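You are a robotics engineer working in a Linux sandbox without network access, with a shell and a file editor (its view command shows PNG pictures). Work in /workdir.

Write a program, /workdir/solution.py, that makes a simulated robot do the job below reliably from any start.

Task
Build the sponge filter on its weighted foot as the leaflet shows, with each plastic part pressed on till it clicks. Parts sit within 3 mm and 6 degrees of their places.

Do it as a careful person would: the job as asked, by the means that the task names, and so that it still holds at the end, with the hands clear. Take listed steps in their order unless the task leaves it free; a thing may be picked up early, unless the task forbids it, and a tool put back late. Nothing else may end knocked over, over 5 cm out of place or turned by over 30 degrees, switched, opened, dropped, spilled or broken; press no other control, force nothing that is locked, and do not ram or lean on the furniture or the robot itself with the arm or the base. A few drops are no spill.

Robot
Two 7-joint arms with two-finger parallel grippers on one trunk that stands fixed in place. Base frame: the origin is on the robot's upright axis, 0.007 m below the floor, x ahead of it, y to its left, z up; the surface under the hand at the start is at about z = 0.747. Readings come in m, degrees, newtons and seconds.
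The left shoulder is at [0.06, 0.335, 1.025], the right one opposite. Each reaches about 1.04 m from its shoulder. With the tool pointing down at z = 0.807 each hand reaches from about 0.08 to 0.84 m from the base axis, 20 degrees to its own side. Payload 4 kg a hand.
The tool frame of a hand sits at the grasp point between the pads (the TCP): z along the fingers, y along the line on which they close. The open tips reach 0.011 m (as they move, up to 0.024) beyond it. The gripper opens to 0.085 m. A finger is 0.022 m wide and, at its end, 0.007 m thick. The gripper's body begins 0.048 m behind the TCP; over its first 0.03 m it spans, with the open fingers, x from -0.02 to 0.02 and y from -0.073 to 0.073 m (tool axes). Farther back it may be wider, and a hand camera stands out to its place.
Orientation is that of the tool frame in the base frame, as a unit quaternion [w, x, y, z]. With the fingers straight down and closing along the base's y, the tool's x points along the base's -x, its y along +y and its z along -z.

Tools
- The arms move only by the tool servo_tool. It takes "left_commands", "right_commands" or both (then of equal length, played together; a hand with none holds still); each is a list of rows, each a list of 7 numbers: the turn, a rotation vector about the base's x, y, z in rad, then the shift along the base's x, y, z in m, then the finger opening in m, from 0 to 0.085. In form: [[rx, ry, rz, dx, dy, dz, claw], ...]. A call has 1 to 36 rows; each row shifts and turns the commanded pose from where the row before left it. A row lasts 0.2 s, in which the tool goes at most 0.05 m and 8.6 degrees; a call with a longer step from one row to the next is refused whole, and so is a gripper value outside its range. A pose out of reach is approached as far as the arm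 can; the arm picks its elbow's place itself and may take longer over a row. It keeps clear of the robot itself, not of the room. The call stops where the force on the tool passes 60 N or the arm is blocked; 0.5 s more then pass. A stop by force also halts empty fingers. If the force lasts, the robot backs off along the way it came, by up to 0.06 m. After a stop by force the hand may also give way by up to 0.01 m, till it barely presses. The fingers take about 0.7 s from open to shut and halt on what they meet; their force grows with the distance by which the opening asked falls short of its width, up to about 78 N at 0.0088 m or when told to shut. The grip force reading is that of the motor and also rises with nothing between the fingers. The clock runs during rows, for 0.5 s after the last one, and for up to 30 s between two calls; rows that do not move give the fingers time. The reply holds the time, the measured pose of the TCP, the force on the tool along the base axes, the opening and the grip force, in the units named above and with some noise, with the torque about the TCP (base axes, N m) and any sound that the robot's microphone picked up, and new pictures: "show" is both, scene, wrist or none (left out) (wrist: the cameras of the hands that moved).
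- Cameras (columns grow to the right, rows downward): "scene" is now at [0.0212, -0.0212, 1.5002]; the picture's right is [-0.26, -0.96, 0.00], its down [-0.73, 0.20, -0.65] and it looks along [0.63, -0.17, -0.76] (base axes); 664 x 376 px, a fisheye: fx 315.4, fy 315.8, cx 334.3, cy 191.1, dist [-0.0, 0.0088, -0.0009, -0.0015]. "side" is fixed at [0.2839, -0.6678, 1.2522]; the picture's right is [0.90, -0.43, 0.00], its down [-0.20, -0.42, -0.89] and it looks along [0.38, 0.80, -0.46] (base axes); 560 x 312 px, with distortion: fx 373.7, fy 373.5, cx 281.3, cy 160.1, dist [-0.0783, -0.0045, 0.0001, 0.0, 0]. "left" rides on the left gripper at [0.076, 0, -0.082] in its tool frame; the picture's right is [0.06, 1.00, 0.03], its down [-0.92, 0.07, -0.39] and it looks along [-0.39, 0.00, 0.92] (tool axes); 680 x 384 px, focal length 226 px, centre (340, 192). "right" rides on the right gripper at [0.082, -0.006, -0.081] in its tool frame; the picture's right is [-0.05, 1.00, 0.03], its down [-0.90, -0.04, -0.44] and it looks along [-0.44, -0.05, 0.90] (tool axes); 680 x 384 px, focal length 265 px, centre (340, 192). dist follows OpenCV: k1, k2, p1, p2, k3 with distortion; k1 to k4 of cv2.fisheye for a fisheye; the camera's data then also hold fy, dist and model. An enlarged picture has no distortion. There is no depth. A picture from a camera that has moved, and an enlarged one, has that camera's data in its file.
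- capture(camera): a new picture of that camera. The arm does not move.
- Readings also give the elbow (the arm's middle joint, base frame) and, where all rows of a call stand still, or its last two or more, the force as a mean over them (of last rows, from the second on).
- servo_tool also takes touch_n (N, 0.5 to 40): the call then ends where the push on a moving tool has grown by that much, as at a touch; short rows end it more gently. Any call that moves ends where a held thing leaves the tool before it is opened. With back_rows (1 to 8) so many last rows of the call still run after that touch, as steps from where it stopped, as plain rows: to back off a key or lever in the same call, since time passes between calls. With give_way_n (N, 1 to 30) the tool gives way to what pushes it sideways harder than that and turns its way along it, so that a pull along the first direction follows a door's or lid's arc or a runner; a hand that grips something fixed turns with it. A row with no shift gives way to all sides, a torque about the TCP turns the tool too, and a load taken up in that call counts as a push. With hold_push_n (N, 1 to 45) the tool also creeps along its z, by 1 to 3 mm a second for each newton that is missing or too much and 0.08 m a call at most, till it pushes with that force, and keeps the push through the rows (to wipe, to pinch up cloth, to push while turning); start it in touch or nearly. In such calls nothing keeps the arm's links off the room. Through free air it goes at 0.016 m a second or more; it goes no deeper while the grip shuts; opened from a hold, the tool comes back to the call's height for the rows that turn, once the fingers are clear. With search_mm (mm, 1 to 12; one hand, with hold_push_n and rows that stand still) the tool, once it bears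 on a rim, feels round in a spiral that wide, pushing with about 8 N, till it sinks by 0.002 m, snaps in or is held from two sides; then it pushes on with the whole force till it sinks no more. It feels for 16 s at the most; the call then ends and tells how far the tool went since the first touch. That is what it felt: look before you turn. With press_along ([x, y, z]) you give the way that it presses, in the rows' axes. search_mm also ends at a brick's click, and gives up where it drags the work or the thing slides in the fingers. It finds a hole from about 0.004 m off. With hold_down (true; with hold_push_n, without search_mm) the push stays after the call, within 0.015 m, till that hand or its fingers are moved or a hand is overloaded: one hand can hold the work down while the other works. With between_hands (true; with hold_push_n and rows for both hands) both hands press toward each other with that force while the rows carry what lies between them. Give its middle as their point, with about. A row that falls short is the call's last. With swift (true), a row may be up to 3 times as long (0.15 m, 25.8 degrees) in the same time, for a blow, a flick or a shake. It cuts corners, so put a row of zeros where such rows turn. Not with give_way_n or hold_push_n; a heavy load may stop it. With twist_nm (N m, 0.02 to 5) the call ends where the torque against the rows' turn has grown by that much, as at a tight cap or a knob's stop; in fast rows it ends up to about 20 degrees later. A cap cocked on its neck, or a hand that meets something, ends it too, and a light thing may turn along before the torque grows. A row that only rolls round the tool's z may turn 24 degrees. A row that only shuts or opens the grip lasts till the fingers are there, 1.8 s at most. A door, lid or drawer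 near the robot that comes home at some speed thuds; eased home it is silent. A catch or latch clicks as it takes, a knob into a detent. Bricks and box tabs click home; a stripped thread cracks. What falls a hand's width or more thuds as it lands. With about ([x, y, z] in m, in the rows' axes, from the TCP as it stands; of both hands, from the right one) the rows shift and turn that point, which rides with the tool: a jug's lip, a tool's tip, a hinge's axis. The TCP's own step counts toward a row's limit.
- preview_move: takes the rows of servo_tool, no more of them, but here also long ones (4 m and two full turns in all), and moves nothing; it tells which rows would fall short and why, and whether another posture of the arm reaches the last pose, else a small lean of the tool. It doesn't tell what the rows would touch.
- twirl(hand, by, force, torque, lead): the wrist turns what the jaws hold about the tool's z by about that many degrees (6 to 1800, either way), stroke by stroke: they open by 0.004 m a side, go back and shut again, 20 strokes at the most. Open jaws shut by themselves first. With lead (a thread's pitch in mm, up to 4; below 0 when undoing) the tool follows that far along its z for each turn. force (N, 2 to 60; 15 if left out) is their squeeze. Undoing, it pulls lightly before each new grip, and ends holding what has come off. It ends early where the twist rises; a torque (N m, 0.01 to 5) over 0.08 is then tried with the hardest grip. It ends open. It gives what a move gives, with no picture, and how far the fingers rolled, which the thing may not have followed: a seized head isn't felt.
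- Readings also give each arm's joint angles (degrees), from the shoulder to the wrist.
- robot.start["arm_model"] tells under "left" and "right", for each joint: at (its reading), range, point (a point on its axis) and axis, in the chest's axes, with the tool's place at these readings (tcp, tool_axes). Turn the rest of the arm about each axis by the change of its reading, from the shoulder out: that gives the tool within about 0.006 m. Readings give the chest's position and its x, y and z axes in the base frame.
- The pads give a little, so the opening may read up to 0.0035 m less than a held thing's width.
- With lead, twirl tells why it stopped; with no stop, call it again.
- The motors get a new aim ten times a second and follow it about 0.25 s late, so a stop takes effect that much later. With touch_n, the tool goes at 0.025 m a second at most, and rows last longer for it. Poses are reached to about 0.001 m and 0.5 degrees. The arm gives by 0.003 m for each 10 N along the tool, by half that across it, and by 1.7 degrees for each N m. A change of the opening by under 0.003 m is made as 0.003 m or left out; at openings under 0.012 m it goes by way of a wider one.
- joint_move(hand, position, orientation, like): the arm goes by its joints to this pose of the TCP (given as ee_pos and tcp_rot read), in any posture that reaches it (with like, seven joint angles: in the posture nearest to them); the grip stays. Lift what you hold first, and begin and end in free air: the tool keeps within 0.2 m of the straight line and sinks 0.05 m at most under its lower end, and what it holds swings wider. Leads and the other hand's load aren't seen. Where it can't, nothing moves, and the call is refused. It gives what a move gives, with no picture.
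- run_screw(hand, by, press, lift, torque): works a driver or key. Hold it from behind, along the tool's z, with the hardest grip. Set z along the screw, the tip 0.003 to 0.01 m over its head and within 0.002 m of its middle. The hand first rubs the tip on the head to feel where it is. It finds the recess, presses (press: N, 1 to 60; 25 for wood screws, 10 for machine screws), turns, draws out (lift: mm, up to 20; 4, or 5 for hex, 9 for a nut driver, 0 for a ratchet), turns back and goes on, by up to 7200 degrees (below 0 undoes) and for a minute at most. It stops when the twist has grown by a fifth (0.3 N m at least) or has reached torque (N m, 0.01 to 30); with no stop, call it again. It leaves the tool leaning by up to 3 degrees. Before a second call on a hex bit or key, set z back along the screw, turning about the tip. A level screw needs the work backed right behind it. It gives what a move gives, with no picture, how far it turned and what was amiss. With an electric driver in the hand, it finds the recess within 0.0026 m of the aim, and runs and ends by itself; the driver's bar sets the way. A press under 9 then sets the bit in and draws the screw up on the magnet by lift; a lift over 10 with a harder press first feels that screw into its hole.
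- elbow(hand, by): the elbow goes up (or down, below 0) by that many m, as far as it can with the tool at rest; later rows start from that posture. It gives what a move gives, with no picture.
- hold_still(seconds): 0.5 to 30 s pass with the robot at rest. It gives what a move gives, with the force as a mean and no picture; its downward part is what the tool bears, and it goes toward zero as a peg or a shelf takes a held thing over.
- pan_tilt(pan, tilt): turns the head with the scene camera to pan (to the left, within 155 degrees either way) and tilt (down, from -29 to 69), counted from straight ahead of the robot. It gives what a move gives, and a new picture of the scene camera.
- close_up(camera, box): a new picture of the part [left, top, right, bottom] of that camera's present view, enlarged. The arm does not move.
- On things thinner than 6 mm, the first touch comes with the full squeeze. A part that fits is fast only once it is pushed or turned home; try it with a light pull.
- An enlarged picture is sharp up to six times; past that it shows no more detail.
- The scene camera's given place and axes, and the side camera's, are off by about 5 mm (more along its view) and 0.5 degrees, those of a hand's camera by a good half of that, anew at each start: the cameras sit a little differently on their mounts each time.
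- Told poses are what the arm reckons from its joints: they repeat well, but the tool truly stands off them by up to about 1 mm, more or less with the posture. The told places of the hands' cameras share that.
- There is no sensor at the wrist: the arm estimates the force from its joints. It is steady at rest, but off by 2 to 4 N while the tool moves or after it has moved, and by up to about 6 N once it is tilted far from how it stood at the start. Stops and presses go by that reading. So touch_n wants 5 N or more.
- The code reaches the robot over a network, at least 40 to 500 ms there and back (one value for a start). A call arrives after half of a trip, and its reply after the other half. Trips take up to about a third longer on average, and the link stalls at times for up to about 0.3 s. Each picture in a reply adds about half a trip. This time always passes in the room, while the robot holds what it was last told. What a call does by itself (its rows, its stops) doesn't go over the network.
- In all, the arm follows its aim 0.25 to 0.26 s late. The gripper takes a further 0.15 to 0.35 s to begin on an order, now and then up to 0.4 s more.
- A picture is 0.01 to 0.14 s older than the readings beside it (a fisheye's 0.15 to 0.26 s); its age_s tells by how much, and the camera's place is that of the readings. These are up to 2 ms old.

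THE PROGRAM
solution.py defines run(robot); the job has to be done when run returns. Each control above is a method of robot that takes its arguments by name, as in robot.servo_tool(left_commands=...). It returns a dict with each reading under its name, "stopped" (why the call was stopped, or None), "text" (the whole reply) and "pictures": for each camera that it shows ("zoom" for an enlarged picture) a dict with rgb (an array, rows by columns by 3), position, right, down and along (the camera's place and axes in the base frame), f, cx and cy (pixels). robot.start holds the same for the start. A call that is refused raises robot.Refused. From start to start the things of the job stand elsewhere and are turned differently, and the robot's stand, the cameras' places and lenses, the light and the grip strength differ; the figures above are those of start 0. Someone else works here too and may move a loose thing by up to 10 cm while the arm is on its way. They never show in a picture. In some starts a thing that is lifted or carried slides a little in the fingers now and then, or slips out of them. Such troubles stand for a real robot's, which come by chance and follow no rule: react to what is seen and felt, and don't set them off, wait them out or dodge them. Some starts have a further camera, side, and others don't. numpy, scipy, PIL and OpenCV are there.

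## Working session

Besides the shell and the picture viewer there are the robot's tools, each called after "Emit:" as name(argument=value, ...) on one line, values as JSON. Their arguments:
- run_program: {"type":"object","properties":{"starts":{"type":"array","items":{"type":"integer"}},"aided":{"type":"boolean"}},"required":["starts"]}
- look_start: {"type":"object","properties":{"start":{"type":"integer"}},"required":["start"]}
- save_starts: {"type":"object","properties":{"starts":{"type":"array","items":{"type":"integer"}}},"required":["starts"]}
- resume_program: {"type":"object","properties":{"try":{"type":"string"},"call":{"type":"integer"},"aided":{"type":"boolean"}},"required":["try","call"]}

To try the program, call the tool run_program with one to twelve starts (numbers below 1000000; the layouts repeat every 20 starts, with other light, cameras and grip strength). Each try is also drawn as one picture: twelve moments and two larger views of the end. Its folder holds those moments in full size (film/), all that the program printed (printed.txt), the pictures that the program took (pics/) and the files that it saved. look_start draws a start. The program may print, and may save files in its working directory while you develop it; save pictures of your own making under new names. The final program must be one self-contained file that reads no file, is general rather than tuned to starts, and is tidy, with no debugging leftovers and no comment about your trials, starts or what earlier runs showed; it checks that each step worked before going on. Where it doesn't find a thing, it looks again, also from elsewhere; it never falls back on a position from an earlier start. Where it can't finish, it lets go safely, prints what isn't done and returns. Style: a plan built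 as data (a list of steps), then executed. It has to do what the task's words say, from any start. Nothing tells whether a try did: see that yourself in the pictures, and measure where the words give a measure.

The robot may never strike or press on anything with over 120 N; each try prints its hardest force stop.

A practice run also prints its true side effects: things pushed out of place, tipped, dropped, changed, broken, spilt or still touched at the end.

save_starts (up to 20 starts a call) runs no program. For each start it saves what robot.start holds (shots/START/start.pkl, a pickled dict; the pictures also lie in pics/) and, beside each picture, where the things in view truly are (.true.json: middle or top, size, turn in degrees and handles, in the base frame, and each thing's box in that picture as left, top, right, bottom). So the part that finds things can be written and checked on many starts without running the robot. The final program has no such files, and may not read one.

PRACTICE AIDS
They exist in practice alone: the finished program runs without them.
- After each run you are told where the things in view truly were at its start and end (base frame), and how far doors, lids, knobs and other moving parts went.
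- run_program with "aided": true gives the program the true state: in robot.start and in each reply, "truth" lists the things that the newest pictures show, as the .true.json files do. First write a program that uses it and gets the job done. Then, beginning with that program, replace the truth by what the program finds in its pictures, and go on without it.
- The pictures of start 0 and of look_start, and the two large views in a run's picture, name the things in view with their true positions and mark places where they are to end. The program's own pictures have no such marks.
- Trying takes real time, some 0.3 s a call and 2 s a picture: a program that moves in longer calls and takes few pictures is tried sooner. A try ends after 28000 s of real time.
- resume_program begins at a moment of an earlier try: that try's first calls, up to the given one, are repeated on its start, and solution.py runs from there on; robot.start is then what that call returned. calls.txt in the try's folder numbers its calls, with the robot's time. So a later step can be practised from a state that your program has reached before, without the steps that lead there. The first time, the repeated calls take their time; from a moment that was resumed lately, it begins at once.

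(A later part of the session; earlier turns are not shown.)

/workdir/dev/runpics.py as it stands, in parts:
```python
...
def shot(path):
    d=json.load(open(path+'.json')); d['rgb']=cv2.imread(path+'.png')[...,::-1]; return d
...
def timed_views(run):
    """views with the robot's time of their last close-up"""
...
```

```bash
cd /workdir && cat dev/src/50_scene.py; sed -n 1,135p dev/src/40_finding.py
```

```text
# ---------------------------------------------------------------- what is known of the table

ROUGH_TABLE_HEIGHT = 0.74
ROOM_BESIDE_LEAFLET, ROOM_BEHIND_LEAFLET = 0.8, 0.16


class Setback(Exception):
    """Something did not go as meant, and has to be taken up anew from what is seen."""


class Relief:
    """The heights of what stands on the table, on a grid of 1 mm. Rough points are given a wide berth."""

    CORNER, ROWS, COLUMNS = np.array([0.2, -1.0, 0]), 1000, 2000

    def __init__(self, level, exact, rough):
        berth = cv2.dilate(self.layer(level, rough + 6 * MM * Z), np.ones((21, 21), np.uint8))
        heights = np.maximum(self.layer(level, exact), berth)
        self.widened = cache(lambda margin: grown(heights, margin) if margin < 10 else
                             cv2.dilate(heights, np.ones((2 * margin + 1,) * 2, np.uint8)))

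    def cells(self, points):
        return np.int32(np.round(points[:, :2] / MM) @ (self.COLUMNS, 1))

    def layer(self, level, points):
        heights = np.full(self.ROWS * self.COLUMNS, level, np.float32)
        np.maximum.at(heights, self.cells(points - self.CORNER).clip(0, len(heights) - 1), np.float32(points[:, 2]))
        return heights.reshape(self.ROWS, self.COLUMNS)

    def clearance(self, points, places, margin):
        """For the points moved to each of the places, their least height over all within the margin (mm) of them."""
        places = np.atleast_2d(places)
        under = self.widened(margin).take(self.cells(places - self.CORNER)[:, None] + self.cells(points), mode="clip")
        return (np.float32(points[:, 2]) - under).min(1) + places[:, 2]


class Scene:
    """Built are the parts of the filter so far, with their poses on the foot; fast are those that clicked."""

    def __init__(self):
        self.level = ROUGH_TABLE_HEIGHT
        self.bare = grid(spaced(0.4, 0.8, 0.02), spaced(-0.4, 0.4, 0.02), [self.level])
        self.clutter = np.empty((0, 3))
        self.foot = self.leaflet = None
        self.built, self.fast = {FOOT: Pose()}, [FOOT]
        self.sighted, self.measured, self.pegs = {}, {}, {}

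    @property
    def socket(self):
        return self.fast[-1]

    @property
    def top(self):
        return self.foot @ self.built[self.socket] @ (self.socket.shape.height * Z)

    def filter_shape(self, without=None):
        pieces = [(part.shape, pose) for part, pose in self.built.items() if part is not without]
        return Shape(*(piece for shape, pose in pieces for piece in shape.pieces_at(pose)))

    def screens(self, without=None):
        tall = (self.filter_shape(without), self.foot), (LEAFLET, self.leaflet)
        return [(shape, pose) for shape, pose in tall if pose]

    def relief(self, without=None):
        exact = [(thing.shape, pose) for thing, pose in self.measured.items() if thing is not without]
        exact += [(PEGS, pose) for pose in self.pegs.values()] + [(self.filter_shape(without), self.foot)]
        rough = [(thing.shape, seen[0].pose) for thing, seen in self.sighted.items()
                 if seen and thing is not without and thing not in self.measured] + [(LEAFLET, self.leaflet)]
        exact, rough = ([pose @ shape.skin for shape, pose in things if pose] for things in (exact, rough))
        return Relief(self.level, np.vstack([np.empty((0, 3)), *exact]), np.vstack([self.clutter, *rough]))

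    def leeway(self, points):
        """How far these points keep from where there may be walls."""
        if not self.leaflet:
            return np.inf
        beside, behind = np.array([self.leaflet.x, np.cross(Z, self.leaflet.x)]) @ (points - self.leaflet.p).T
        return min(ROOM_BESIDE_LEAFLET - abs(beside).max(), ROOM_BEHIND_LEAFLET - behind.max())

    def take_in(self, table):
        """Note anew from a map of the table where all loose things seem to be. Gives their sightings."""
        self.sighted, self.measured, self.pegs = {}, {}, {}
        for screen in self.screens():
            table.cover(*screen)
        for thing in (*PARTS, *BOARDS):
            if not (self.foot and thing in self.built):
                self.sighted[thing] = table.sightings(thing)
                for sighting in self.sighted[thing][:1]:
                    table.claim(thing, sighting.pose)
        for thing, sightings in self.sighted.items():
            for sighting in sightings[:1]:
                table.cover(thing.shape, sighting.pose)
        self.bare, self.clutter = table.bare_points(), table.clutter()
        return self.sighted

    def undisputed(self, thing, sightings):
        """These sightings of the thing, less those at which a ring of another kind was sighted better."""
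        rivals = [(seen.score, seen.pose @ other.shape.middle)
                  for other in RINGS if other is not thing for seen in self.sighted.get(other, [])[:1]]
        return [seen for seen in sightings
                if all(score < seen.score or np.linalg.norm(seen.pose @ thing.shape.middle - middle) > 0.025
                       for score, middle in rivals)]

    def measure(self, thing, pictures, least=SURE):
        """Fit a sighted thing to pictures from several places, and note its pose unless the merit is under the least.

        Tells the merit.
        """
        sure, pose = measured_pose(thing, self.sighted[thing][0], pictures, self.level)
        if sure < least:
            self.measured.pop(thing, None)
            return sure
        lowest = (pose @ thing.shape.corners)[:, 2].min()
        gap = min(lowest - self.level, lowest - self.level - BOARD_HEIGHT, key=abs)
        self.measured[thing] = pose.shifted(-gap * Z) if self.foot and gap < 3 * MM else pose
        if thing in BOARDS:
            parts = [(part.shape, self.measured[part]) for part in PARTS if part in self.measured]
            self.pegs[thing] = find_pegs(pose, [picture.behind(*parts) for picture in pictures])
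        else:
            self.clutter = self.clutter[np.linalg.norm(level_part(self.clutter - pose.p), axis=1) > 0.07]
        return sure

    def neighbours(self, thing, within):
        """The sighted things that come within this distance of the thing, the nearest first."""
        middle = self.sighted[thing][0].pose @ thing.shape.middle
        gaps = {other: np.linalg.norm(level_part(seen[0].pose @ other.shape.skin - middle), axis=1).min()
                - thing.shape.radius
                for other, seen in self.sighted.items() if seen and other is not thing}
        return sorted((other for other in gaps if gaps[other] < within), key=gaps.get)

    def free_spots(self):
        """A bare spot with room round it in easy reach of each hand."""
        spots = self.bare[self.relief().clearance(np.zeros((1, 3)), self.bare, 60) > -MM]
        return [min(spots, key=lambda spot: np.hypot(spot[0] - 0.52, spot[1] - y)) for y in (-0.1, 0.1) if len(spots)]

    def forget(self, thing):
        self.sighted.pop(thing, None)
        self.measured.pop(thing, None)

    def add(self, step, pose):
        """Note that the step's part, seen at this pose on the foot, is home."""
        self.forget(step.part)
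        self.built[step.part] = Pose(pose.tilted_to(0), step.seat * Z + (0 if step.clicks else level_part(pose.p)))
        if step.clicks:
            self.fast.append(step.part)

    def remove_socket(self):
        del self.built[self.fast.pop()]

    def follow_filter(self, picture):
        """Find the filter again, in case it has been moved. Tells whether the picture shows it."""
        shape, hits = self.filter_shape(), []
        for reach in (0, 0.12):
            for offset in offsets_within((reach, reach, 0), 0.04):
                middle = self.foot @ shape.middle + offset
                if replace(picture, screens=()).shows(middle[None])[0]:
                    hits += search(shape, [picture], middle, [self.foot.R], offsets_within((0.022, 0.022, 0), MM),
                                   pixel=1.5 * MM)
            fits = [refine([Fit(shape, pose, **ON_THE_LEVEL)], [picture], 3 * MM)[0] for pose in best_poses(hits, 3)]
            best = max(fits, key=attrgetter("support"), default=None)
            if best and best.support > SURE:
                if np.linalg.norm(best.pose.p - self.foot.p) > 6 * MM:
                    self.foot = Pose(self.foot.R, best.pose.p)
                return True
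        return False
# ---------------------------------------------------------------- finding the things in pictures

WORK_AREA = (0.25, 1.1), (-0.85, 0.8)


@dataclass
class Sighting:
    """Where a thing seems to be from one eye, with the share of its picture that agrees."""

    score: float
    pose: Pose
    eye: np.ndarray

    def middle_when(self, thing, R, level):
        """The point of the line of sight at which the thing's middle is if it rests turned by R."""
        ray = self.pose @ thing.shape.middle - self.eye
        under = 0 if thing is FOOT or thing in BOARDS else BOARD_HEIGHT / 2
        return self.eye + ray * (level + under + thing.shape.rest_height(R) - self.eye[2]) / ray[2]


def peaks(response, least, share, radius, count):
    """The middles of the highest hills of a response, each cut off at this share of its height."""
    found = []
    while len(found) < count and response.max() > least:
        _, height, _, top = cv2.minMaxLoc(response)
        near = cv2.circle(np.zeros(response.shape, np.uint8), top, int(radius), 1, -1)
        hills = cv2.connectedComponents(near * (response > share * height))[1]
        hill = hills == hills[top[::-1]]
        response[grown(np.uint8(hill), 3) > 0] = 0
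        found.append(np.argwhere(hill).mean(0)[::-1])
    return found


class TableMap:
    """Close-ups from one place, joined to a picture of the table's plane at 1 mm a pixel and evened out in light."""

    def __init__(self, pictures, level):
        (near, far), (right, left) = WORK_AREA
        eye = pictures[0].camera.p
        chart = Picture(np.zeros((round((far - near) / MM), round((left - right) / MM), 3), np.float32),
                        Pose(np.c_[-Y, -X, -Z], eye), (eye[2] - level) / MM,
                        np.array([left - eye[1], far - eye[0]]) / MM)
        self.chart, self.level = chart, level
        self.points = chart.on_level(np.dstack(np.meshgrid(*map(np.arange, chart.size))), level)
        total = np.full((*self.points.shape[:2], 1), 1e-6, np.float32)
        for picture in pictures:
            pixels = np.float32(picture.project(self.points))
            weight = replace(picture, image=depth_in(np.pad(np.ones(picture.size[::-1] - 2), 1)).clip(0, 40))
            weight = weight.sample(pixels)[..., None]
            chart.image += picture.sample(pixels) * weight
            total += weight
        chart.image /= total
        self.open = total[..., 0] >= 1
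        for screen in pictures[0].screens:
            self.cover(*screen)
        self.even_out()
        chart.image[total[..., 0] < 1] = 1

    def even_out(self):
        small = cv2.resize(self.chart.image * self.open[..., None], None, fx=0.125, fy=0.125,
                           interpolation=cv2.INTER_AREA)
        light = np.ones_like(small)
        for sigma in (20, 12, 8):
            bare = (np.linalg.norm(tones(small / light) / (0.35, 0.09, 0.09), axis=2, keepdims=True) < 1).repeat(3, 2)
            light = (blurred(small * bare, sigma) + 0.01 * light) / (blurred(bare, sigma) + 0.01)
        self.chart.image /= cv2.resize(light, tuple(self.chart.size))

    def cover(self, shape, pose):
        self.open &= grown(self.chart.silhouette(shape, pose), 5) == 0

    def claim(self, thing, pose):
        """Take the pixels of this thing out of the search for others."""
        inside = grown(self.chart.silhouette(thing.shape, pose), 3) > 0
        self.open[inside] &= thing.colour(self.chart.image[inside]) < 0.2

    def colour_spots(self, thing):
        """Pixels round which the thing's colour gathers in about its size."""
        likeness = thing.colour(blurred(self.chart.image, 1)[::2, ::2]) * self.open[::2, ::2]
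        size = thing.shape.radius / (2 * MM)
        return peaks(blurred(likeness, 0.7 * size) - blurred(likeness, 2 * size), 0.06, 0.35, thing.shape.reach / MM, 4)

    @cached_property
    def edges(self):
        return [grown(edges, 1) for edges in edge_maps(blurred(self.chart.image, 1)[::2, ::2])]

    def circle_spots(self, radius, height):
        """Pixels round which edges form a circle of this radius, at this height over the table."""
        size = radius * self.chart.scale((self.level + height) * Z) / 2
        rim = np.round(circle(size, 0, 16)).astype(int)
        response = np.mean([np.roll(self.edges[k % 8], (-v, -u), (0, 1)) for k, (u, v, _) in enumerate(rim)], 0)
        return peaks(blurred(response, 0.7) * (depth_in(self.open) > 16)[::2, ::2], 0.3, 0.7, 2 * size, 3)

    def sightings(self, thing):
        """The thing tried in all its rests at its likely spots; the best come first."""
        spots, rests = self.colour_spots(thing), thing.rests + thing.leans * (thing in RINGS)
        for radius in thing.circles:
            spots += [spot for spot in self.circle_spots(radius * MM, thing.shape.height)
                      if all(np.linalg.norm(spot - other) > 8 for other in spots)]
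        score = attrgetter("score")
        found = [max((self.sighting(thing, rest, 2 * spot) for rest in rests), key=score) for spot in spots]
        return sorted(found, key=score, reverse=True)

    def sighting(self, thing, rest, pixel):
        shape, eye, turns = thing.shape, self.chart.camera.p, thing.turns(*rest, 3 if thing in BOARDS else 12)
        rough = Sighting(0, shape.centred(turns[0], self.chart.on_level(pixel, self.level)), eye)
        step, slack = max(shape.reach / 40, 0.8 * MM), min(0.5 * shape.reach, 0.04)
        score, pose = search(shape, [self.chart], rough.middle_when(thing, turns[0], self.level), turns,
                             offsets_within((slack, slack, 0), step), thing.colour, step)[0]
        return Sighting(score * (1 if rest[0] == thing.rests[0][0] else 0.9), pose, eye)

    def bare_points(self):
        """Points of the table with nothing round them."""
        bare = np.linalg.norm(tones(blurred(self.chart.image, 2)) / (0.5, 0.1, 0.1), axis=2) < 1
        return self.points[::20, ::20][depth_in(np.pad((bare & self.open)[:-1], ((0, 1), (0, 0))))[::20, ::20] > 25]

    def clutter(self):
        """Points that cover all else of some size on the table, each thing taken for a heap."""
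        odd = np.linalg.norm(tones(blurred(self.chart.image, 2)) / (1.1, 0.25, 0.25), axis=2) > 1
        heaps = grown(np.uint8(depth_in(odd & self.open) > 12), 12)
        heights = np.minimum(15 + 1.5 * depth_in(heaps), 110) * MM
        return (self.points + heights[..., None] * Z)[::6, ::6][heaps[::6, ::6] > 0]


def colour_share(thing, pose, pictures):
    shares = [thing.colour(picture.sample(pixels)) for picture in pictures
              if len(pixels := picture.surface(thing.shape, pose))]
    return np.concatenate([[0.0], *shares]).mean()


def merit(thing, fit, pictures):
    """How well edges and colour bear a fit out, from 0 to 1."""
    return fit.support * (0.7 + 0.3 * colour_share(thing, fit.pose, pictures))


CHANCE, LIKELY, SURE, CLEAR, CERTAIN = 0.25, 0.3, 0.4, 0.52, 0.64
```

```bash
cd /workdir && sed -n 535,640p runs/066_start371/calls.txt | awk '{printf "%s:%s:%s  ", $1,$2,substr($4,1,5)} END{print ""}'; ls runs/066_start371/pics | wc -l; ls runs/066_start371/pics | tail -5;  ls runs/066_start372/pics | wc -l; ls runs/066_start372/pics | tail -3; ls runs/066_start372/film; cat dev/runpics.py | head -50
```

```text
535:1004.3:servo  536:1004.5:close  537:1008.6:joint  538:1008.8:captu  539:1009.3:close  540:1009.8:close  541:1010.1:captu  542:1010.5:close  543:1016.4:servo  544:1017.3:servo  545:1018.2:servo  546:1019.2:servo  547:1020.1:servo  548:1021.0:servo  549:1022.0:servo  550:1022.9:servo  551:1023.9:servo  552:1025.0:servo  553:1025.9:servo  554:1026.8:servo  555:1027.8:servo  556:1028.7:servo  557:1029.6:servo  558:1031.5:servo  559:1032.8:servo  560:1034.3:servo  561:1035.9:servo  562:1037.2:servo  563:1041.1:joint  564:1041.4:captu  565:1041.8:close  566:1042.3:close  567:1046.3:joint  568:1046.5:captu  569:1047.0:close  570:1047.5:close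  571:1057.0:joint  572:1061.6:joint  573:1064.9:joint  574:1068.1:joint  575:1069.9:servo  576:1070.1:captu  577:1070.5:close  578:1070.8:close  579:1071.2:close  580:1078.1:joint  581:1081.5:joint  582:1081.7:captu  583:1082.1:close  584:1087.3:joint  585:1092.2:joint  586:1092.4:captu  587:1092.8:close  588:1110.8:servo  589:1113.8:joint  590:1118.7:joint  591:1119.0:captu  592:1119.3:close  593:1120.7:servo  594:1123.0:servo  595:1123.2:captu  596:1123.6:close  597:1124.8:servo  598:1126.9:servo  599:1128.6:servo  600:1130.0:servo  601:1131.3:servo  602:1132.6:joint  603:1136.7:joint  604:1138.8:servo  605:1139.1:captu  606:1139.5:close  607:1139.8:close  608:1140.2:close  609:1147.3:joint  610:1150.8:joint  611:1151.0:captu  612:1151.4:close  613:1156.6:joint  614:1161.5:joint  615:1161.7:captu  616:1162.0:close  617:1177.1:servo  618:1182.1:joint  619:1186.1:joint  620:1186.3:captu  621:1186.7:close  622:1187.9:servo  623:1190.2:servo  624:1190.5:captu  625:1190.8:close  626:1192.0:servo  627:1193.7:servo  628:1195.1:servo  629:1198.1:joint  630:1200.5:joint  631:1201.9:servo  632:1203.4:servo  633:1212.0:joint  634:1212.2:captu  635:1212.7:close  636:1213.3:captu  637:1213.8:close  638:1214.3:close  639:1218.4:joint  640:1221.8:joint  
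750
856_zoom.png
860_right.json
860_right.png
861_zoom.json
861_zoom.png
2006
996_zoom.png
998_right.json
998_right.png
00_0s.png
01_102s.png
02_374s.png
03_743s.png
04_1105s.png
05_1460s.png
06_2070s.png
07_2420s.png
08_2861s.png
09_3343s.png
10_4035s.png
11_4663s.png
exec(open('/workdir/dev/fake.py').read())
import json,re
_r,_b,_=fake(); MOUNT={h.side:h.mount for h in _b.hands}
def calib(run):
    out={}
    for l in open(run+'/log.txt'):
        m=re.match(r'.*calib (\w+) \[(.*)\] \[(.*)\]',l)
        if m: out[m[1]]=Pose(Rotation.from_rotvec(np.radians(np.array(m[3].split(),float))).as_matrix(),np.array(m[2].split(),float)*MM)
    return out
def shot(path):
    d=json.load(open(path+'.json')); d['rgb']=cv2.imread(path+'.png')[...,::-1]; return d
def hand_views(run,cams=('left','right')):
    """[(n, side, whole, [zooms])]"""
    cal=calib(run); out=[]
    for f in sorted(glob.glob(run+'/pics/*.png'),key=lambda f:int(os.path.basename(f).split('_')[0])):
        n,k=os.path.basename(f)[:-4].split('_')
        if n=='000': continue
        if k=='zoom': out[-1][3].append(f[:-4])
        else: out.append((n,k,f[:-4],[]))
    return [v for v in out if v[1] in cams],cal
def load_view(v,cal,doubt):
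    s=shot(v[2]); T=camera_pose(s)@MOUNT[v[1]].inverse; corr=T@cal[v[1]].inverse@T.inverse
    mk=lambda s:Picture(np.float32(s['rgb'])/150,corr@camera_pose(s),s['f'],np.array([s['cx'],s['cy']])-.5,doubt=doubt,screens=((gripper(85)[2],T),))
    W=mk(s); Zs=balanced(W,[mk(shot(z)) for z in v[3]],.74)
    pts=grid(spaced(.4,.8,.02),spaced(-.4,.4,.02),[.74]); W.image/=commonest_colour(W.sample(W.project(pts[W.shows(pts)])))
    return W,Zs

def head_map(v,level):
    mk=lambda s:Picture(np.float32(s['rgb'])/150,camera_pose(s),s['f'],np.array([s['cx'],s['cy']])-.5,fisheye=s['dist'] if s.get('model')=='fisheye' else None,doubt=.0007)
    return TableMap(balanced(mk(shot(v[2])),[mk(shot(z)) for z in v[3]],level),level)

def mounts(start):
    S=pickle.load(open('/workdir/shots/%s/start.pkl'%start,'rb'))
    for side in('left','right'):
        T=Pose(Rotation.from_quat(np.roll(S[side+'_tcp_rot'],-1)).as_matrix(),S[side+'_ee_pos']); MOUNT[side]=T.inverse@camera_pose(S['pictures'][side])

def mounts(run):
    """the start tool pose is fingers-down; its place follows from the nominal mount if no shot is saved"""
    st=str(run).split('start')[-1]; f='/workdir/shots/%s/start.pkl'%st
    if not os.path.exists(f): return False
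    S=pickle.load(open(f,'rb'))
    for side in('left','right'):
        T=Pose(Rotation.from_quat(np.roll(S[side+'_tcp_rot'],-1)).as_matrix(),S[side+'_ee_pos']); MOUNT[side]=T.inverse@camera_pose(S['pictures'][side])
    return True
def timed_views(run):
    """views with the robot's time of their last close-up"""
    V,cal=hand_views(run,('left','right','scene')); ts=[]
    for l in open(run+'/calls.txt'):
        w=l.split()
        if len(w)<4: continue
```

```bash
cd /workdir && awk '$2>1230 && $2<1420 {printf "%s:%s:%s  ", $1,$2,substr($4,1,5)} END{print ""}' runs/066_start372/calls.txt; sed -n 50,90p dev/runpics.py; cat dev/fake.py; sed -n 1,135p dev/src/30_things.py | grep -n "TUBE\|INLET" -A4 | head -50
```

```text
682:1230.8:servo  683:1235.7:joint  684:1238.6:joint  685:1238.8:captu  686:1239.0:close  687:1240.2:servo  688:1242.9:servo  689:1243.1:captu  690:1243.4:close  691:1244.5:servo  692:1246.7:servo  693:1248.0:servo  694:1251.0:joint  695:1253.7:joint  696:1256.4:joint  697:1264.2:joint  698:1264.3:captu  699:1264.7:close  700:1265.2:close  701:1269.0:joint  702:1271.6:joint  703:1274.1:joint  704:1278.3:joint  705:1278.5:captu  706:1278.9:close  707:1279.3:close  708:1279.6:captu  709:1279.9:close  710:1283.6:servo  711:1284.5:servo  712:1284.7:close  713:1288.7:joint  714:1288.8:captu  715:1289.2:close  716:1289.7:close  717:1290.0:captu  718:1290.2:close  719:1294.0:servo  720:1294.9:servo  721:1295.8:servo  722:1296.7:servo  723:1298.0:servo  724:1298.9:servo  725:1299.8:servo  726:1300.7:servo  727:1301.6:servo  728:1302.7:servo  729:1303.5:servo  730:1304.4:servo  731:1305.7:servo  732:1307.2:servo  733:1308.7:servo  734:1310.0:servo  735:1310.3:captu  736:1310.7:close  737:1311.1:close  738:1315.1:joint  739:1315.3:captu  740:1315.7:close  741:1316.1:close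  742:1327.1:joint  743:1331.3:joint  744:1335.0:joint  745:1338.6:joint  746:1340.3:servo  747:1340.5:captu  748:1340.8:close  749:1341.1:close  750:1341.4:close  751:1346.7:joint  752:1350.0:joint  753:1350.2:captu  754:1350.5:close  755:1355.6:joint  756:1360.6:joint  757:1360.8:captu  758:1361.0:close  759:1370.3:servo  760:1375.3:joint  761:1377.8:joint  762:1378.0:captu  763:1378.3:close  764:1379.5:servo  765:1381.5:servo  766:1381.7:captu  767:1382.0:close  768:1383.1:servo  769:1384.8:servo  770:1386.1:servo  771:1390.2:joint  772:1392.1:joint  773:1393.5:servo  774:1395.5:servo  775:1400.0:joint  776:1404.3:joint  777:1404.5:captu  778:1404.9:close  779:1405.4:captu  780:1405.8:close  781:1406.3:close  782:1411.5:joint  783:1411.7:captu  784:1412.1:close  785:1412.5:close  
        if len(w)<4: continue
        if w[3] in('capture','pan_tilt'): ts.append(float(w[1]))
        if w[3]=='close_up': ts[-1]=float(w[1])
    assert len(ts)==len(V),(len(ts),len(V))
    return V,np.array(ts),cal
def events(run,kind):
    """(time, part, gap, foot, rel, true, tilt, line) of each 'held' or 'INSPECT' line"""
    part=None;gap=0;foot=None
    for l in open(run+'/log.txt'):
        if '=====' in l: part=[p for p in PARTS if p.name in l][0]
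        if 'check gap' in l: gap=float(l.split()[3])
        if m:=re.match(r'.*follow True \[(.*?)\]',l): foot=np.array(m[1].split(),float)*MM
        if m:=re.match(r' *([\d.]+) +'+kind+r' .*?rel \[(.*?)\] TRUE\[(.*?)\] (\d+)',l):
            yield float(m[1]),part,gap,foot,np.array(m[2].split(),float)*MM,np.array(m[3].split(),float)*MM,int(m[4]),l
exec(open('/workdir/dev/dv.py').read())
np.set_printoptions(precision=1)
class FakeRobot:
    class Refused(Exception): pass
    def __init__(s): s.start=pickle.load(open('/workdir/shots/0/start.pkl','rb')); s.log=[]
    def put(s,side,joints):
        t=s.arms[side].stance(np.array(joints,float))[2]
        return {'stopped':None,side+'_joint angles':list(joints),side+'_ee_pos':t.p,side+'_tcp_rot':np.roll(Rotation.from_matrix(t.R).as_quat(),1)}
    def joint_move(s,hand,position,orientation,like): s.log.append((hand,np.round(np.array(position)*1000),np.round(like))); return s.put(hand,like)
    def servo_tool(s,**k):
        side=[h for h in('left','right') if h+'_commands' in k][0]; return {'stopped':None,side+'_finger_gap':k[side+'_commands'][-1][6]}
def fake(path=None):
    r=FakeRobot(); b=Builder(r); r.arms={h.side:h.arm for h in b.hands}; part=None
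    for h in b.hands: b.link.readings.update(r.put(h.side,h.arm.posture(h.rest,0)))
    if path:
        st,k=pickle.load(open(path,'rb')); sc=b.scene; A=(*PARTS,*BOARDS); P=lambda p:p and Pose(*p); part=PARTS[k]
        sc.level,sc.bare,sc.clutter,sc.foot,sc.leaflet=st['level'],st['bare'],st['clutter'],P(st['foot']),P(st['leaflet'])
        sc.built={A[k]:P(v) for k,v in st['built'].items()}; sc.measured={A[k]:P(v) for k,v in st['measured'].items()}
        sc.sighted={A[k]:[Sighting(1,P(v),np.array([.02,0,1.5]))] for k,v in st['sighted'].items()}; sc.pegs=dict(enumerate(P(v) for v in st['pegs']))
        sc.fast=[t for t in sc.built if t not in RINGS and t is not STONE]
    return r,b,part
78:TUBE = Thing("lift tube", Shape(Round([(10, 0), (10, 56)], [(8.5, 0), (8.5, 56)])),
79-             colour_within((-0.8, 0.4), (-0.55, -0.17), (-0.4, -0.06)), (LYING, UPRIGHT), ((76, 0),),
80-             (Pinch(20, 8, 54), by_the_ends(56)), reversible=True)
81-SPOUT = Thing("outlet spout",
82-              Shape(Round([(13.5, 0), (13.5, 29.4), (11, 32), (4, 32), (4, 39), (3, 40)], [(11.5, 0)]),
--
88:INLET = Thing("air inlet",
89-              Shape(Round([(8, 0), (8, 13), (4, 15), (2.2, 15), (2.2, 20), (2.8, 20), (1.9, 26)], [(5.2, 0)])),
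90-              colour_within((-2, 0.3), (0.5, 2), (-1.7, 0.5)), (LYING, UPRIGHT), ((70, 0), (115, 0)),
91-              (Pinch(16, 1, 13), by_the_ends(26)))
92-SPONGES = COARSE, FINE
--
94:PARTS = FOOT, COARSE, FINE, CERAMIC, CORE, CAP, SPOUT, TUBE, STONE, INLET
95-
96-BOARD_HEIGHT = 9 * MM
97-BOARDS = tuple(Thing("board", Shape(Block((-80, -105, 0), (80, 105, 9)), grain=3 * MM),
98-                     colour_within((-1, -0.15), (0.13, 0.33), (-0.55, -0.1)), (UPRIGHT,), round=False, reversible=True)
--
129:        Step(TUBE, 143 * MM, 133 * MM, clicks=True),
130-        Step(SPOUT, 189 * MM, 179 * MM, clicks=True),
131:        Step(INLET, 219 * MM, 211 * MM, clicks=True),
132-    ]
```

```bash
cd /workdir && grep -l "not in the fingers" runs/*/printed.txt | while read f; do echo "$f: $(grep 'not in the fingers' $f | sed 's/Setback: the //; s/ is not in the fingers.//' | tr '\n' ',') -> $(tail -1 $f | cut -c1-60)"; done; ls runs | wc -l; cat dev/debug.py
```

```text
runs/017_start3/printed.txt: slotted core, -> CRASH
runs/017_start7/printed.txt: ceramic ring, -> CRASH
runs/017_start9/printed.txt: slotted core, -> CRASH
runs/020_start2/printed.txt: coarse sponge,fine sponge, -> Stopped, as the outlet spout does not go home. Not put on: o
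runs/020_start7/printed.txt: ceramic ring,air stone, -> CRASH
runs/028_start21/printed.txt: coarse sponge,sponge cap, -> The sponge filter is built.
runs/028_start28/printed.txt: fine sponge, -> The sponge filter is built.
runs/028_start31/printed.txt: fine sponge, -> The sponge filter is built.
runs/034_start22/printed.txt: ceramic ring,ceramic ring, -> The sponge filter is built.
runs/034_start25/printed.txt: outlet spout, -> The sponge filter is built.
runs/034_start36/printed.txt: slotted core, -> CRASH
runs/039_start22/printed.txt: coarse sponge,coarse sponge,sponge cap, -> CRASH
runs/039_start34/printed.txt: coarse sponge,coarse sponge, -> Stopped, as there is no room to take the coarse sponge. Not 
runs/039_start36/printed.txt: sponge cap,sponge cap,sponge cap,sponge cap, -> Stopped, as the sponge cap is not to be found. Not done: spo
runs/039_start39/printed.txt: sponge cap,sponge cap, -> Stopped, as there is no room to take the sponge cap. Not don
runs/039_start44/printed.txt: coarse sponge,coarse sponge,coarse sponge,coarse sponge,coarse sponge,coarse sponge,Stopped, as the coarse sponge Not done: coarse sponge, fine sponge, air stone, sponge cap, lift tube, outlet spout, air inlet., -> Stopped, as the coarse sponge is not in the fingers. Not don
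runs/039_start45/printed.txt: coarse sponge, -> Stopped, as the fine sponge is not to be found. Not done: fi
runs/039_start46/printed.txt: ceramic ring, -> Stopped, as the fine sponge sits badly in the fingers. Not d
runs/039_start47/printed.txt: coarse sponge,coarse sponge,coarse sponge, -> CRASH
runs/040_start53/printed.txt: lift tube, -> The sponge filter is built.
runs/043_start57/printed.txt: outlet spout, -> The sponge filter is built.
runs/048_start73/printed.txt: fine sponge, -> The sponge filter is built.
runs/049_start320/printed.txt: outlet spout, -> The sponge filter is built.
runs/049_start328/printed.txt: air inlet, -> The sponge filter is built.
runs/057_start339/printed.txt: air stone, -> The sponge filter is built.
runs/060_start351/printed.txt: lift tube, -> The sponge filter is built.
runs/060_start366/printed.txt: outlet spout, -> The sponge filter is built.
runs/060_start369/printed.txt: fine sponge, -> The sponge filter is built.
runs/066_start371/printed.txt: lift tube,lift tube, -> Stopped, as there is no room to take the lift tube. Not done
runs/066_start372/printed.txt: air inlet, -> Stopped, as the air inlet is not to be found. Not done: air 
207


# ================================================================ DEBUG (dev builds only)
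import pickle, time, traceback
np.set_printoptions(precision=1, suppress=True, linewidth=200)
_LOG = open("log.txt", "w"); _S = dict(n=0, T={}, t=0, link=None, depth=0)
_NAMES = {"weighted foot": "weighted filter foot"}
def log(*a): print("%6.1f" % _S["t"], *a, file=_LOG, flush=True)
def _draw(P, items, tag):
    im = (255 * np.clip(P.image * 150 / 255, 0, 1) ** .7).astype("uint8")[..., ::-1].copy()
    for s, pose in items:
        _, px, _ = P.outline(s, pose, 7 / P.scale(pose @ s.middle))
        for u in px: cv2.circle(im, tuple(np.round(u * 16).astype(int)), 12, (255, 0, 255), -1, cv2.LINE_AA, 4)
    return im
def _save(Ps, items, tag, extra=None):
    _S["n"] += 1; name = "d%03d_%s" % (_S["n"], tag.replace(" ", "_"))
    ims = [_draw(P, items, tag) for P in Ps]
    ims = [cv2.resize(im, (round(im.shape[1] * 384 / im.shape[0]), 384), interpolation=cv2.INTER_AREA) if len(ims) > 1 else im for im in ims]
    cv2.imwrite(name + ".jpg", np.hstack(ims))
    return name
def _raw(P): return dict(image=np.float16(P.image), camera=(P.camera.R, P.camera.p), f=P.f, centre=P.centre, doubt=P.doubt)
def _err(thing, pose):
    t = _S["T"].get(_NAMES.get(thing.name, thing.name))
    if thing in BOARDS and "tube board" in _S["T"]: t = min((v for k, v in _S["T"].items() if k.endswith("board")), key=lambda v: np.linalg.norm(v["centre"] - pose.p))
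    return "" if t is None else "err%s tilt %.1f/%d" % ((pose @ thing.shape.middle - t["centre"]) / MM, angle_between(Z, pose.z), t["tilt"])
def _rel(thing):
    T = _S["T"]; t = T.get(thing.name); f = T.get("weighted filter foot")
    return "" if not (t and f) else "TRUE%s %d foot%s %d" % ((np.array(t["centre"]) - f["centre"]) / MM + Z * (14 - t["size"][2] * 500), t["tilt"], f["centre"], f["tilt"])
def _wrap(owner, name, after=None, before=None):
    f = owner[name] if isinstance(owner, dict) else getattr(owner, name)
    def g(*a, **k):
        if before: before(*a, **k)
        t = time.process_time(); r = f(*a, **k); _S["dt"] = time.process_time() - t
        if after:
            try: after(r, *a, **k)
            except Exception: log("DEBUGERR", traceback.format_exc().splitlines()[-1])
        return r
    if isinstance(owner, dict): owner[name] = g
    else: setattr(owner, name, g)
def _call(r, s, name, **k):
    _S["t"] = r.get("time", _S["t"]) or _S["t"]
    for t in r.get("truth") or []: _S["T"][t["name"]] = t
    if r.get("stopped") or r.get("heard"): log("   !", name, str(r.get("stopped"))[:60], "heard", r.get("heard"))
    if name == "joint_move":
        d = np.abs(np.array(r[k["hand"] + "_joint angles"]) - k["like"]).max()
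        log("   jm", k["hand"], np.round(k["position"] * 1000), np.round(k["like"]), "OFF %d" % d if d > 8 else "")
    if name == "servo_tool" and _S.get("press"):
        h, p0 = _S["press"]; w = p0.way_to(h.pose)
        log("   pr", w[3:] / MM, np.degrees(w[:3]), h.reading("contact_force"), h.reading("finger_gap"), h.reading("gripper_force"))
_wrap(Link, "call", _call)
_init = Setback.__init__
def _sb(s, *a):
    _init(s, *a); log("   jm refused" if "refused" in a[0] else "SETBACK " + a[0]); _S["sb"] = _S.get("sb", 0) + ("refused" not in a[0]) + 3 * ("to be found" in a[0])
    if _S["sb"] > _LIMIT: raise RuntimeError("too many setbacks")
_LIMIT = 25
Setback.__init__ = _sb
def _bf(r, thing, *a, **k): _S["merit"] = r[0]; _S["pose"] = r[1]
_wrap(globals(), "best_fit", _bf)
def _mp(r, thing, sighting, pictures, level):
    r = r[1] if r[0] >= SURE else None
    n = _save(pictures, [(thing.shape, _S["pose"])], "meas " + thing.name) if r is None or pictures[0].f > 300 or thing in BOARDS else ""
    log(" measured", thing.name, "%.2f" % _S["merit"], "NONE" if r is None else _err(thing, r), "%.1fs" % _S["dt"], n[:4])
_wrap(globals(), "measured_pose", _mp)
_wrap(globals(), "find_pegs", lambda r, *a: log(" pegs", r and r.y))
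def _ti(r, s, table):
    n = _save([table.chart], [(t.shape, v[0].pose) for t, v in r.items() if v] + s.screens(), "map")
    log(" map", " ".join("%s:%s" % (t.name.split()[-1][:4], "/".join("%.2f" % x.score for x in v[:2])) for t, v in r.items()).replace("0.", "."), "%.1fs" % _S["dt"], n[:4])
_wrap(Scene, "take_in", _ti)
_wrap(Scene, "follow_filter", lambda r, s, P: log(" follow", r, s.foot.p / MM, "%.1fs" % _S["dt"], "" if r else _save([P], [(s.filter_shape(), s.foot)], "follow")))
_wrap(Hand, "calibrate", lambda r, s: log(" calib", s.side, s.camera_error.p / MM, np.degrees(rotation_vector(s.camera_error.R))))
def _state(scene):
    P = lambda p: p and (p.R, p.p); key = lambda t: (*PARTS, *BOARDS).index(t)
    return dict(level=scene.level, bare=scene.bare, clutter=np.float32(scene.clutter), foot=P(scene.foot), leaflet=P(scene.leaflet), built={key(t): P(p) for t, p in scene.built.items()},
                measured={key(t): P(p) for t, p in scene.measured.items()}, sighted={key(t): P(v[0].pose) for t, v in scene.sighted.items() if v}, pegs=[P(p) for p in scene.pegs.values() if p])
def _pg(g, scene, hands, part, *a):
    _S["n"] += 1; pickle.dump((_state(scene), (*PARTS, *BOARDS).index(part)), open("d%03d_scene.pkl" % _S["n"], "wb"))
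    if g is None: return log(" GRASP none", part.name, "%.1fs" % _S["dt"], _S["n"])
    t, u = g.pose @ g.hold, g.goal @ g.hold
    log(" GRASP", part.name, g.hand.side, "cost %.1f" % g.cost, "w %.0f/%.0f" % (g.width / MM, g.opening / MM), "in tool", g.hold.inverse.p / MM, "pick tilt %.0f roll %.0f place tilt %.0f hd %.0f" % (angle_between(t.z, -Z), 90 - angle_between(t.y, Z), angle_between(u.z, -Z), heading_of(forward_of(u))), "%.1fs" % _S["dt"], _S["n"])
_wrap(globals(), "plan_grasp", _pg)
def _keep(r, *a, **k): _S["last"] = r
_wrap(View, "close_up", _keep)
_la = Surveyor.look_again
def _look(s, hand, part, pose):
    try: return _la(s, hand, part, pose)
    finally: log(" again %.2f" % _S["merit"], (_S["pose"] @ part.shape.middle - pose @ part.shape.middle) / MM, _err(part, _S["pose"]), _save([_S["last"]], [(part.shape, _S["pose"])], "again")[:4])
Surveyor.look_again = _look
def _rf(r, *a, **k): _S["fits"] = r
_wrap(globals(), "refine", _rf)
def _paf(r, s, forms, guesses, pictures, *a, **k):
    sc = s.scene; part = s.step.part; pose = r or _S["pose"]; w = guesses[0].way_to(pose)
    n = _save([P.behind((sc.filter_shape(), sc.foot), (part.shape, pose)) for P in pictures], [(part.shape, pose), (sc.socket.shape, sc.foot @ sc.built[sc.socket])], "at " + part.name)
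    log(" held" if "axes" in k else " INSPECT", "NONE" if r is None else "", "%.2f" % _S["merit"], "sup", np.round([f.support * 100 for f in _S["fits"]]), "d", w[3:] / MM, np.degrees(w[:3]), "rel", (pose @ part.shape.middle - part.shape.middle - sc.foot.p) / MM, _rel(part), "gap %.1f" % (s.hand.other.reading("finger_gap") / MM), *("%.0f/%.0f" % (heading_of(sc.top - P.camera.p), 90 - angle_between(P.camera.p - sc.top, Z)) for P in pictures), n[:4])
_wrap(Watcher, "part_near", _paf)
def _p0(s, *a, **k): _S["press"] = (s, s.pose)
def _p1(r, s, point, depth, force, *a, **k): _S["press"] = None; log(" pressed %.1f of %.1f" % (r / MM, depth / MM))
_wrap(Hand, "press", _p1, _p0)
_wrap(Hand, "check_load", None, lambda s, **k: log(" check gap %.1f of %.1f asked %.1f F %.0f" % (s.reading("finger_gap") / MM, s.load.width / MM, s.opening / MM, s.reading("gripper_force"))))
_wrap(Builder, "turn_over", None, lambda s, step: log(" TURN OVER"))
_wrap(Builder, "perform", None, lambda s, step: log("=====", step.part.name))
_wrap(Builder, "push", None, lambda s, step, pose: log(" PUSH", step.part.name))
_run = run
def run(robot):
    t = time.time()
    try: _run(robot)
    except Exception: log("CRASH", "limit" if _S.get("sb", 0) > _LIMIT else traceback.format_exc()[-900:]); print("CRASH")
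    log("END real %.0f cpu %.0f" % (time.time() - t, time.process_time()))
```

```bash
cd /workdir && cat > dev/e28.py <<'E'
exec(open('/workdir/dev/runpics.py').read())
ims=[]
for run,times in (('runs/066_start371',(1119.3,1123.6,1151.4,1186.7,1190.8,1212.7)),('runs/066_start372',(1361.0,1378.3,1382.0))):
    os.system('touch %s/log.txt'%run)
    V,ts,cal=timed_views(run)
    for t in times:
        v=V[np.argmin(abs(ts-t))]; s=shot(v[2]); print(run,t,v[0],v[1],np.array(s['position'])*1000)
        im=cv2.imread((v[3][0] if v[3] and t not in (1123.6,1190.8,1382.0,1212.7) else v[2])+'.png'); ims.append(cv2.resize(im,(510,288)))
cv2.imwrite('/tmp/a.png',np.vstack([np.hstack(ims[i:i+3]) for i in (0,3,6)]))
E
OMP_NUM_THREADS=1 python3 dev/e28.py
```

```text
runs/066_start371 1119.3 638 right [ 817.  -171.   913.9]
runs/066_start371 1123.6 642 right [ 816.  -170.5  876.6]
runs/066_start371 1151.4 659 right [ 644.1 -147.5  927.3]
runs/066_start371 1186.7 668 right [ 674.  -256.   889.2]
runs/066_start371 1190.8 672 right [ 673.3 -256.2  852.8]
runs/066_start371 1212.7 683 left [650.6 252.7 975.7]
runs/066_start372 1361.0 808 right [ 665.8 -358.2  938.5]
runs/066_start372 1378.3 813 right [ 836.1 -290.4  905.9]
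runs/066_start372 1382.0 817 right [ 837.2 -289.9  872.4]
```

View /tmp/a.png

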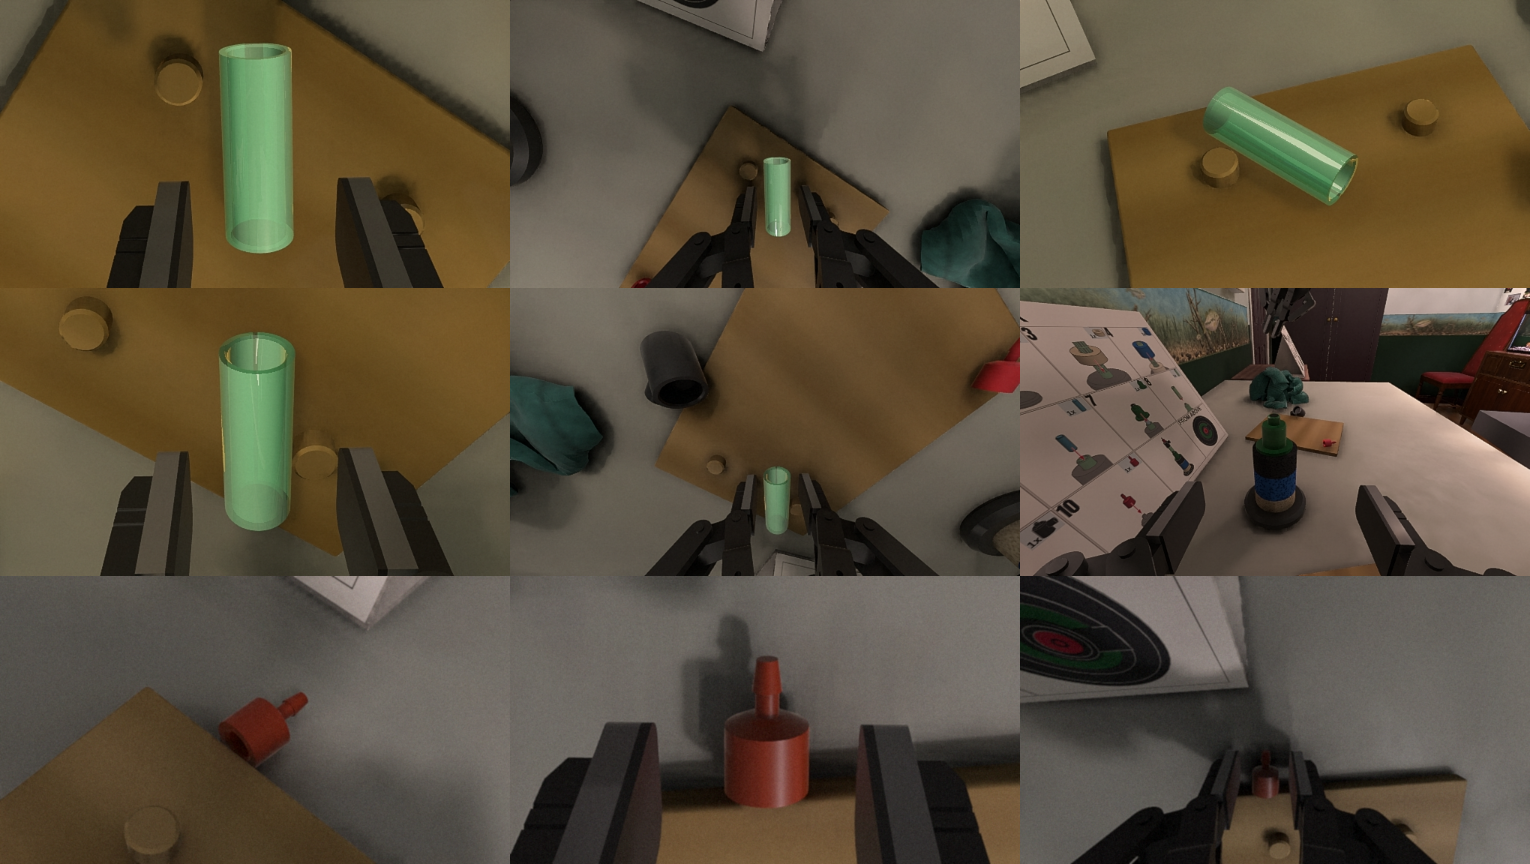

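Emit:
save_starts(starts=[371,372])

```text
shots/371: start.pkl, pics/000_scene.true.json, pics/000_right.true.json, pics/000_left.true.json, pics/000_side.true.json
shots/372: start.pkl, pics/000_scene.true.json, pics/000_right.true.json, pics/000_left.true.json, pics/000_side.true.json
```

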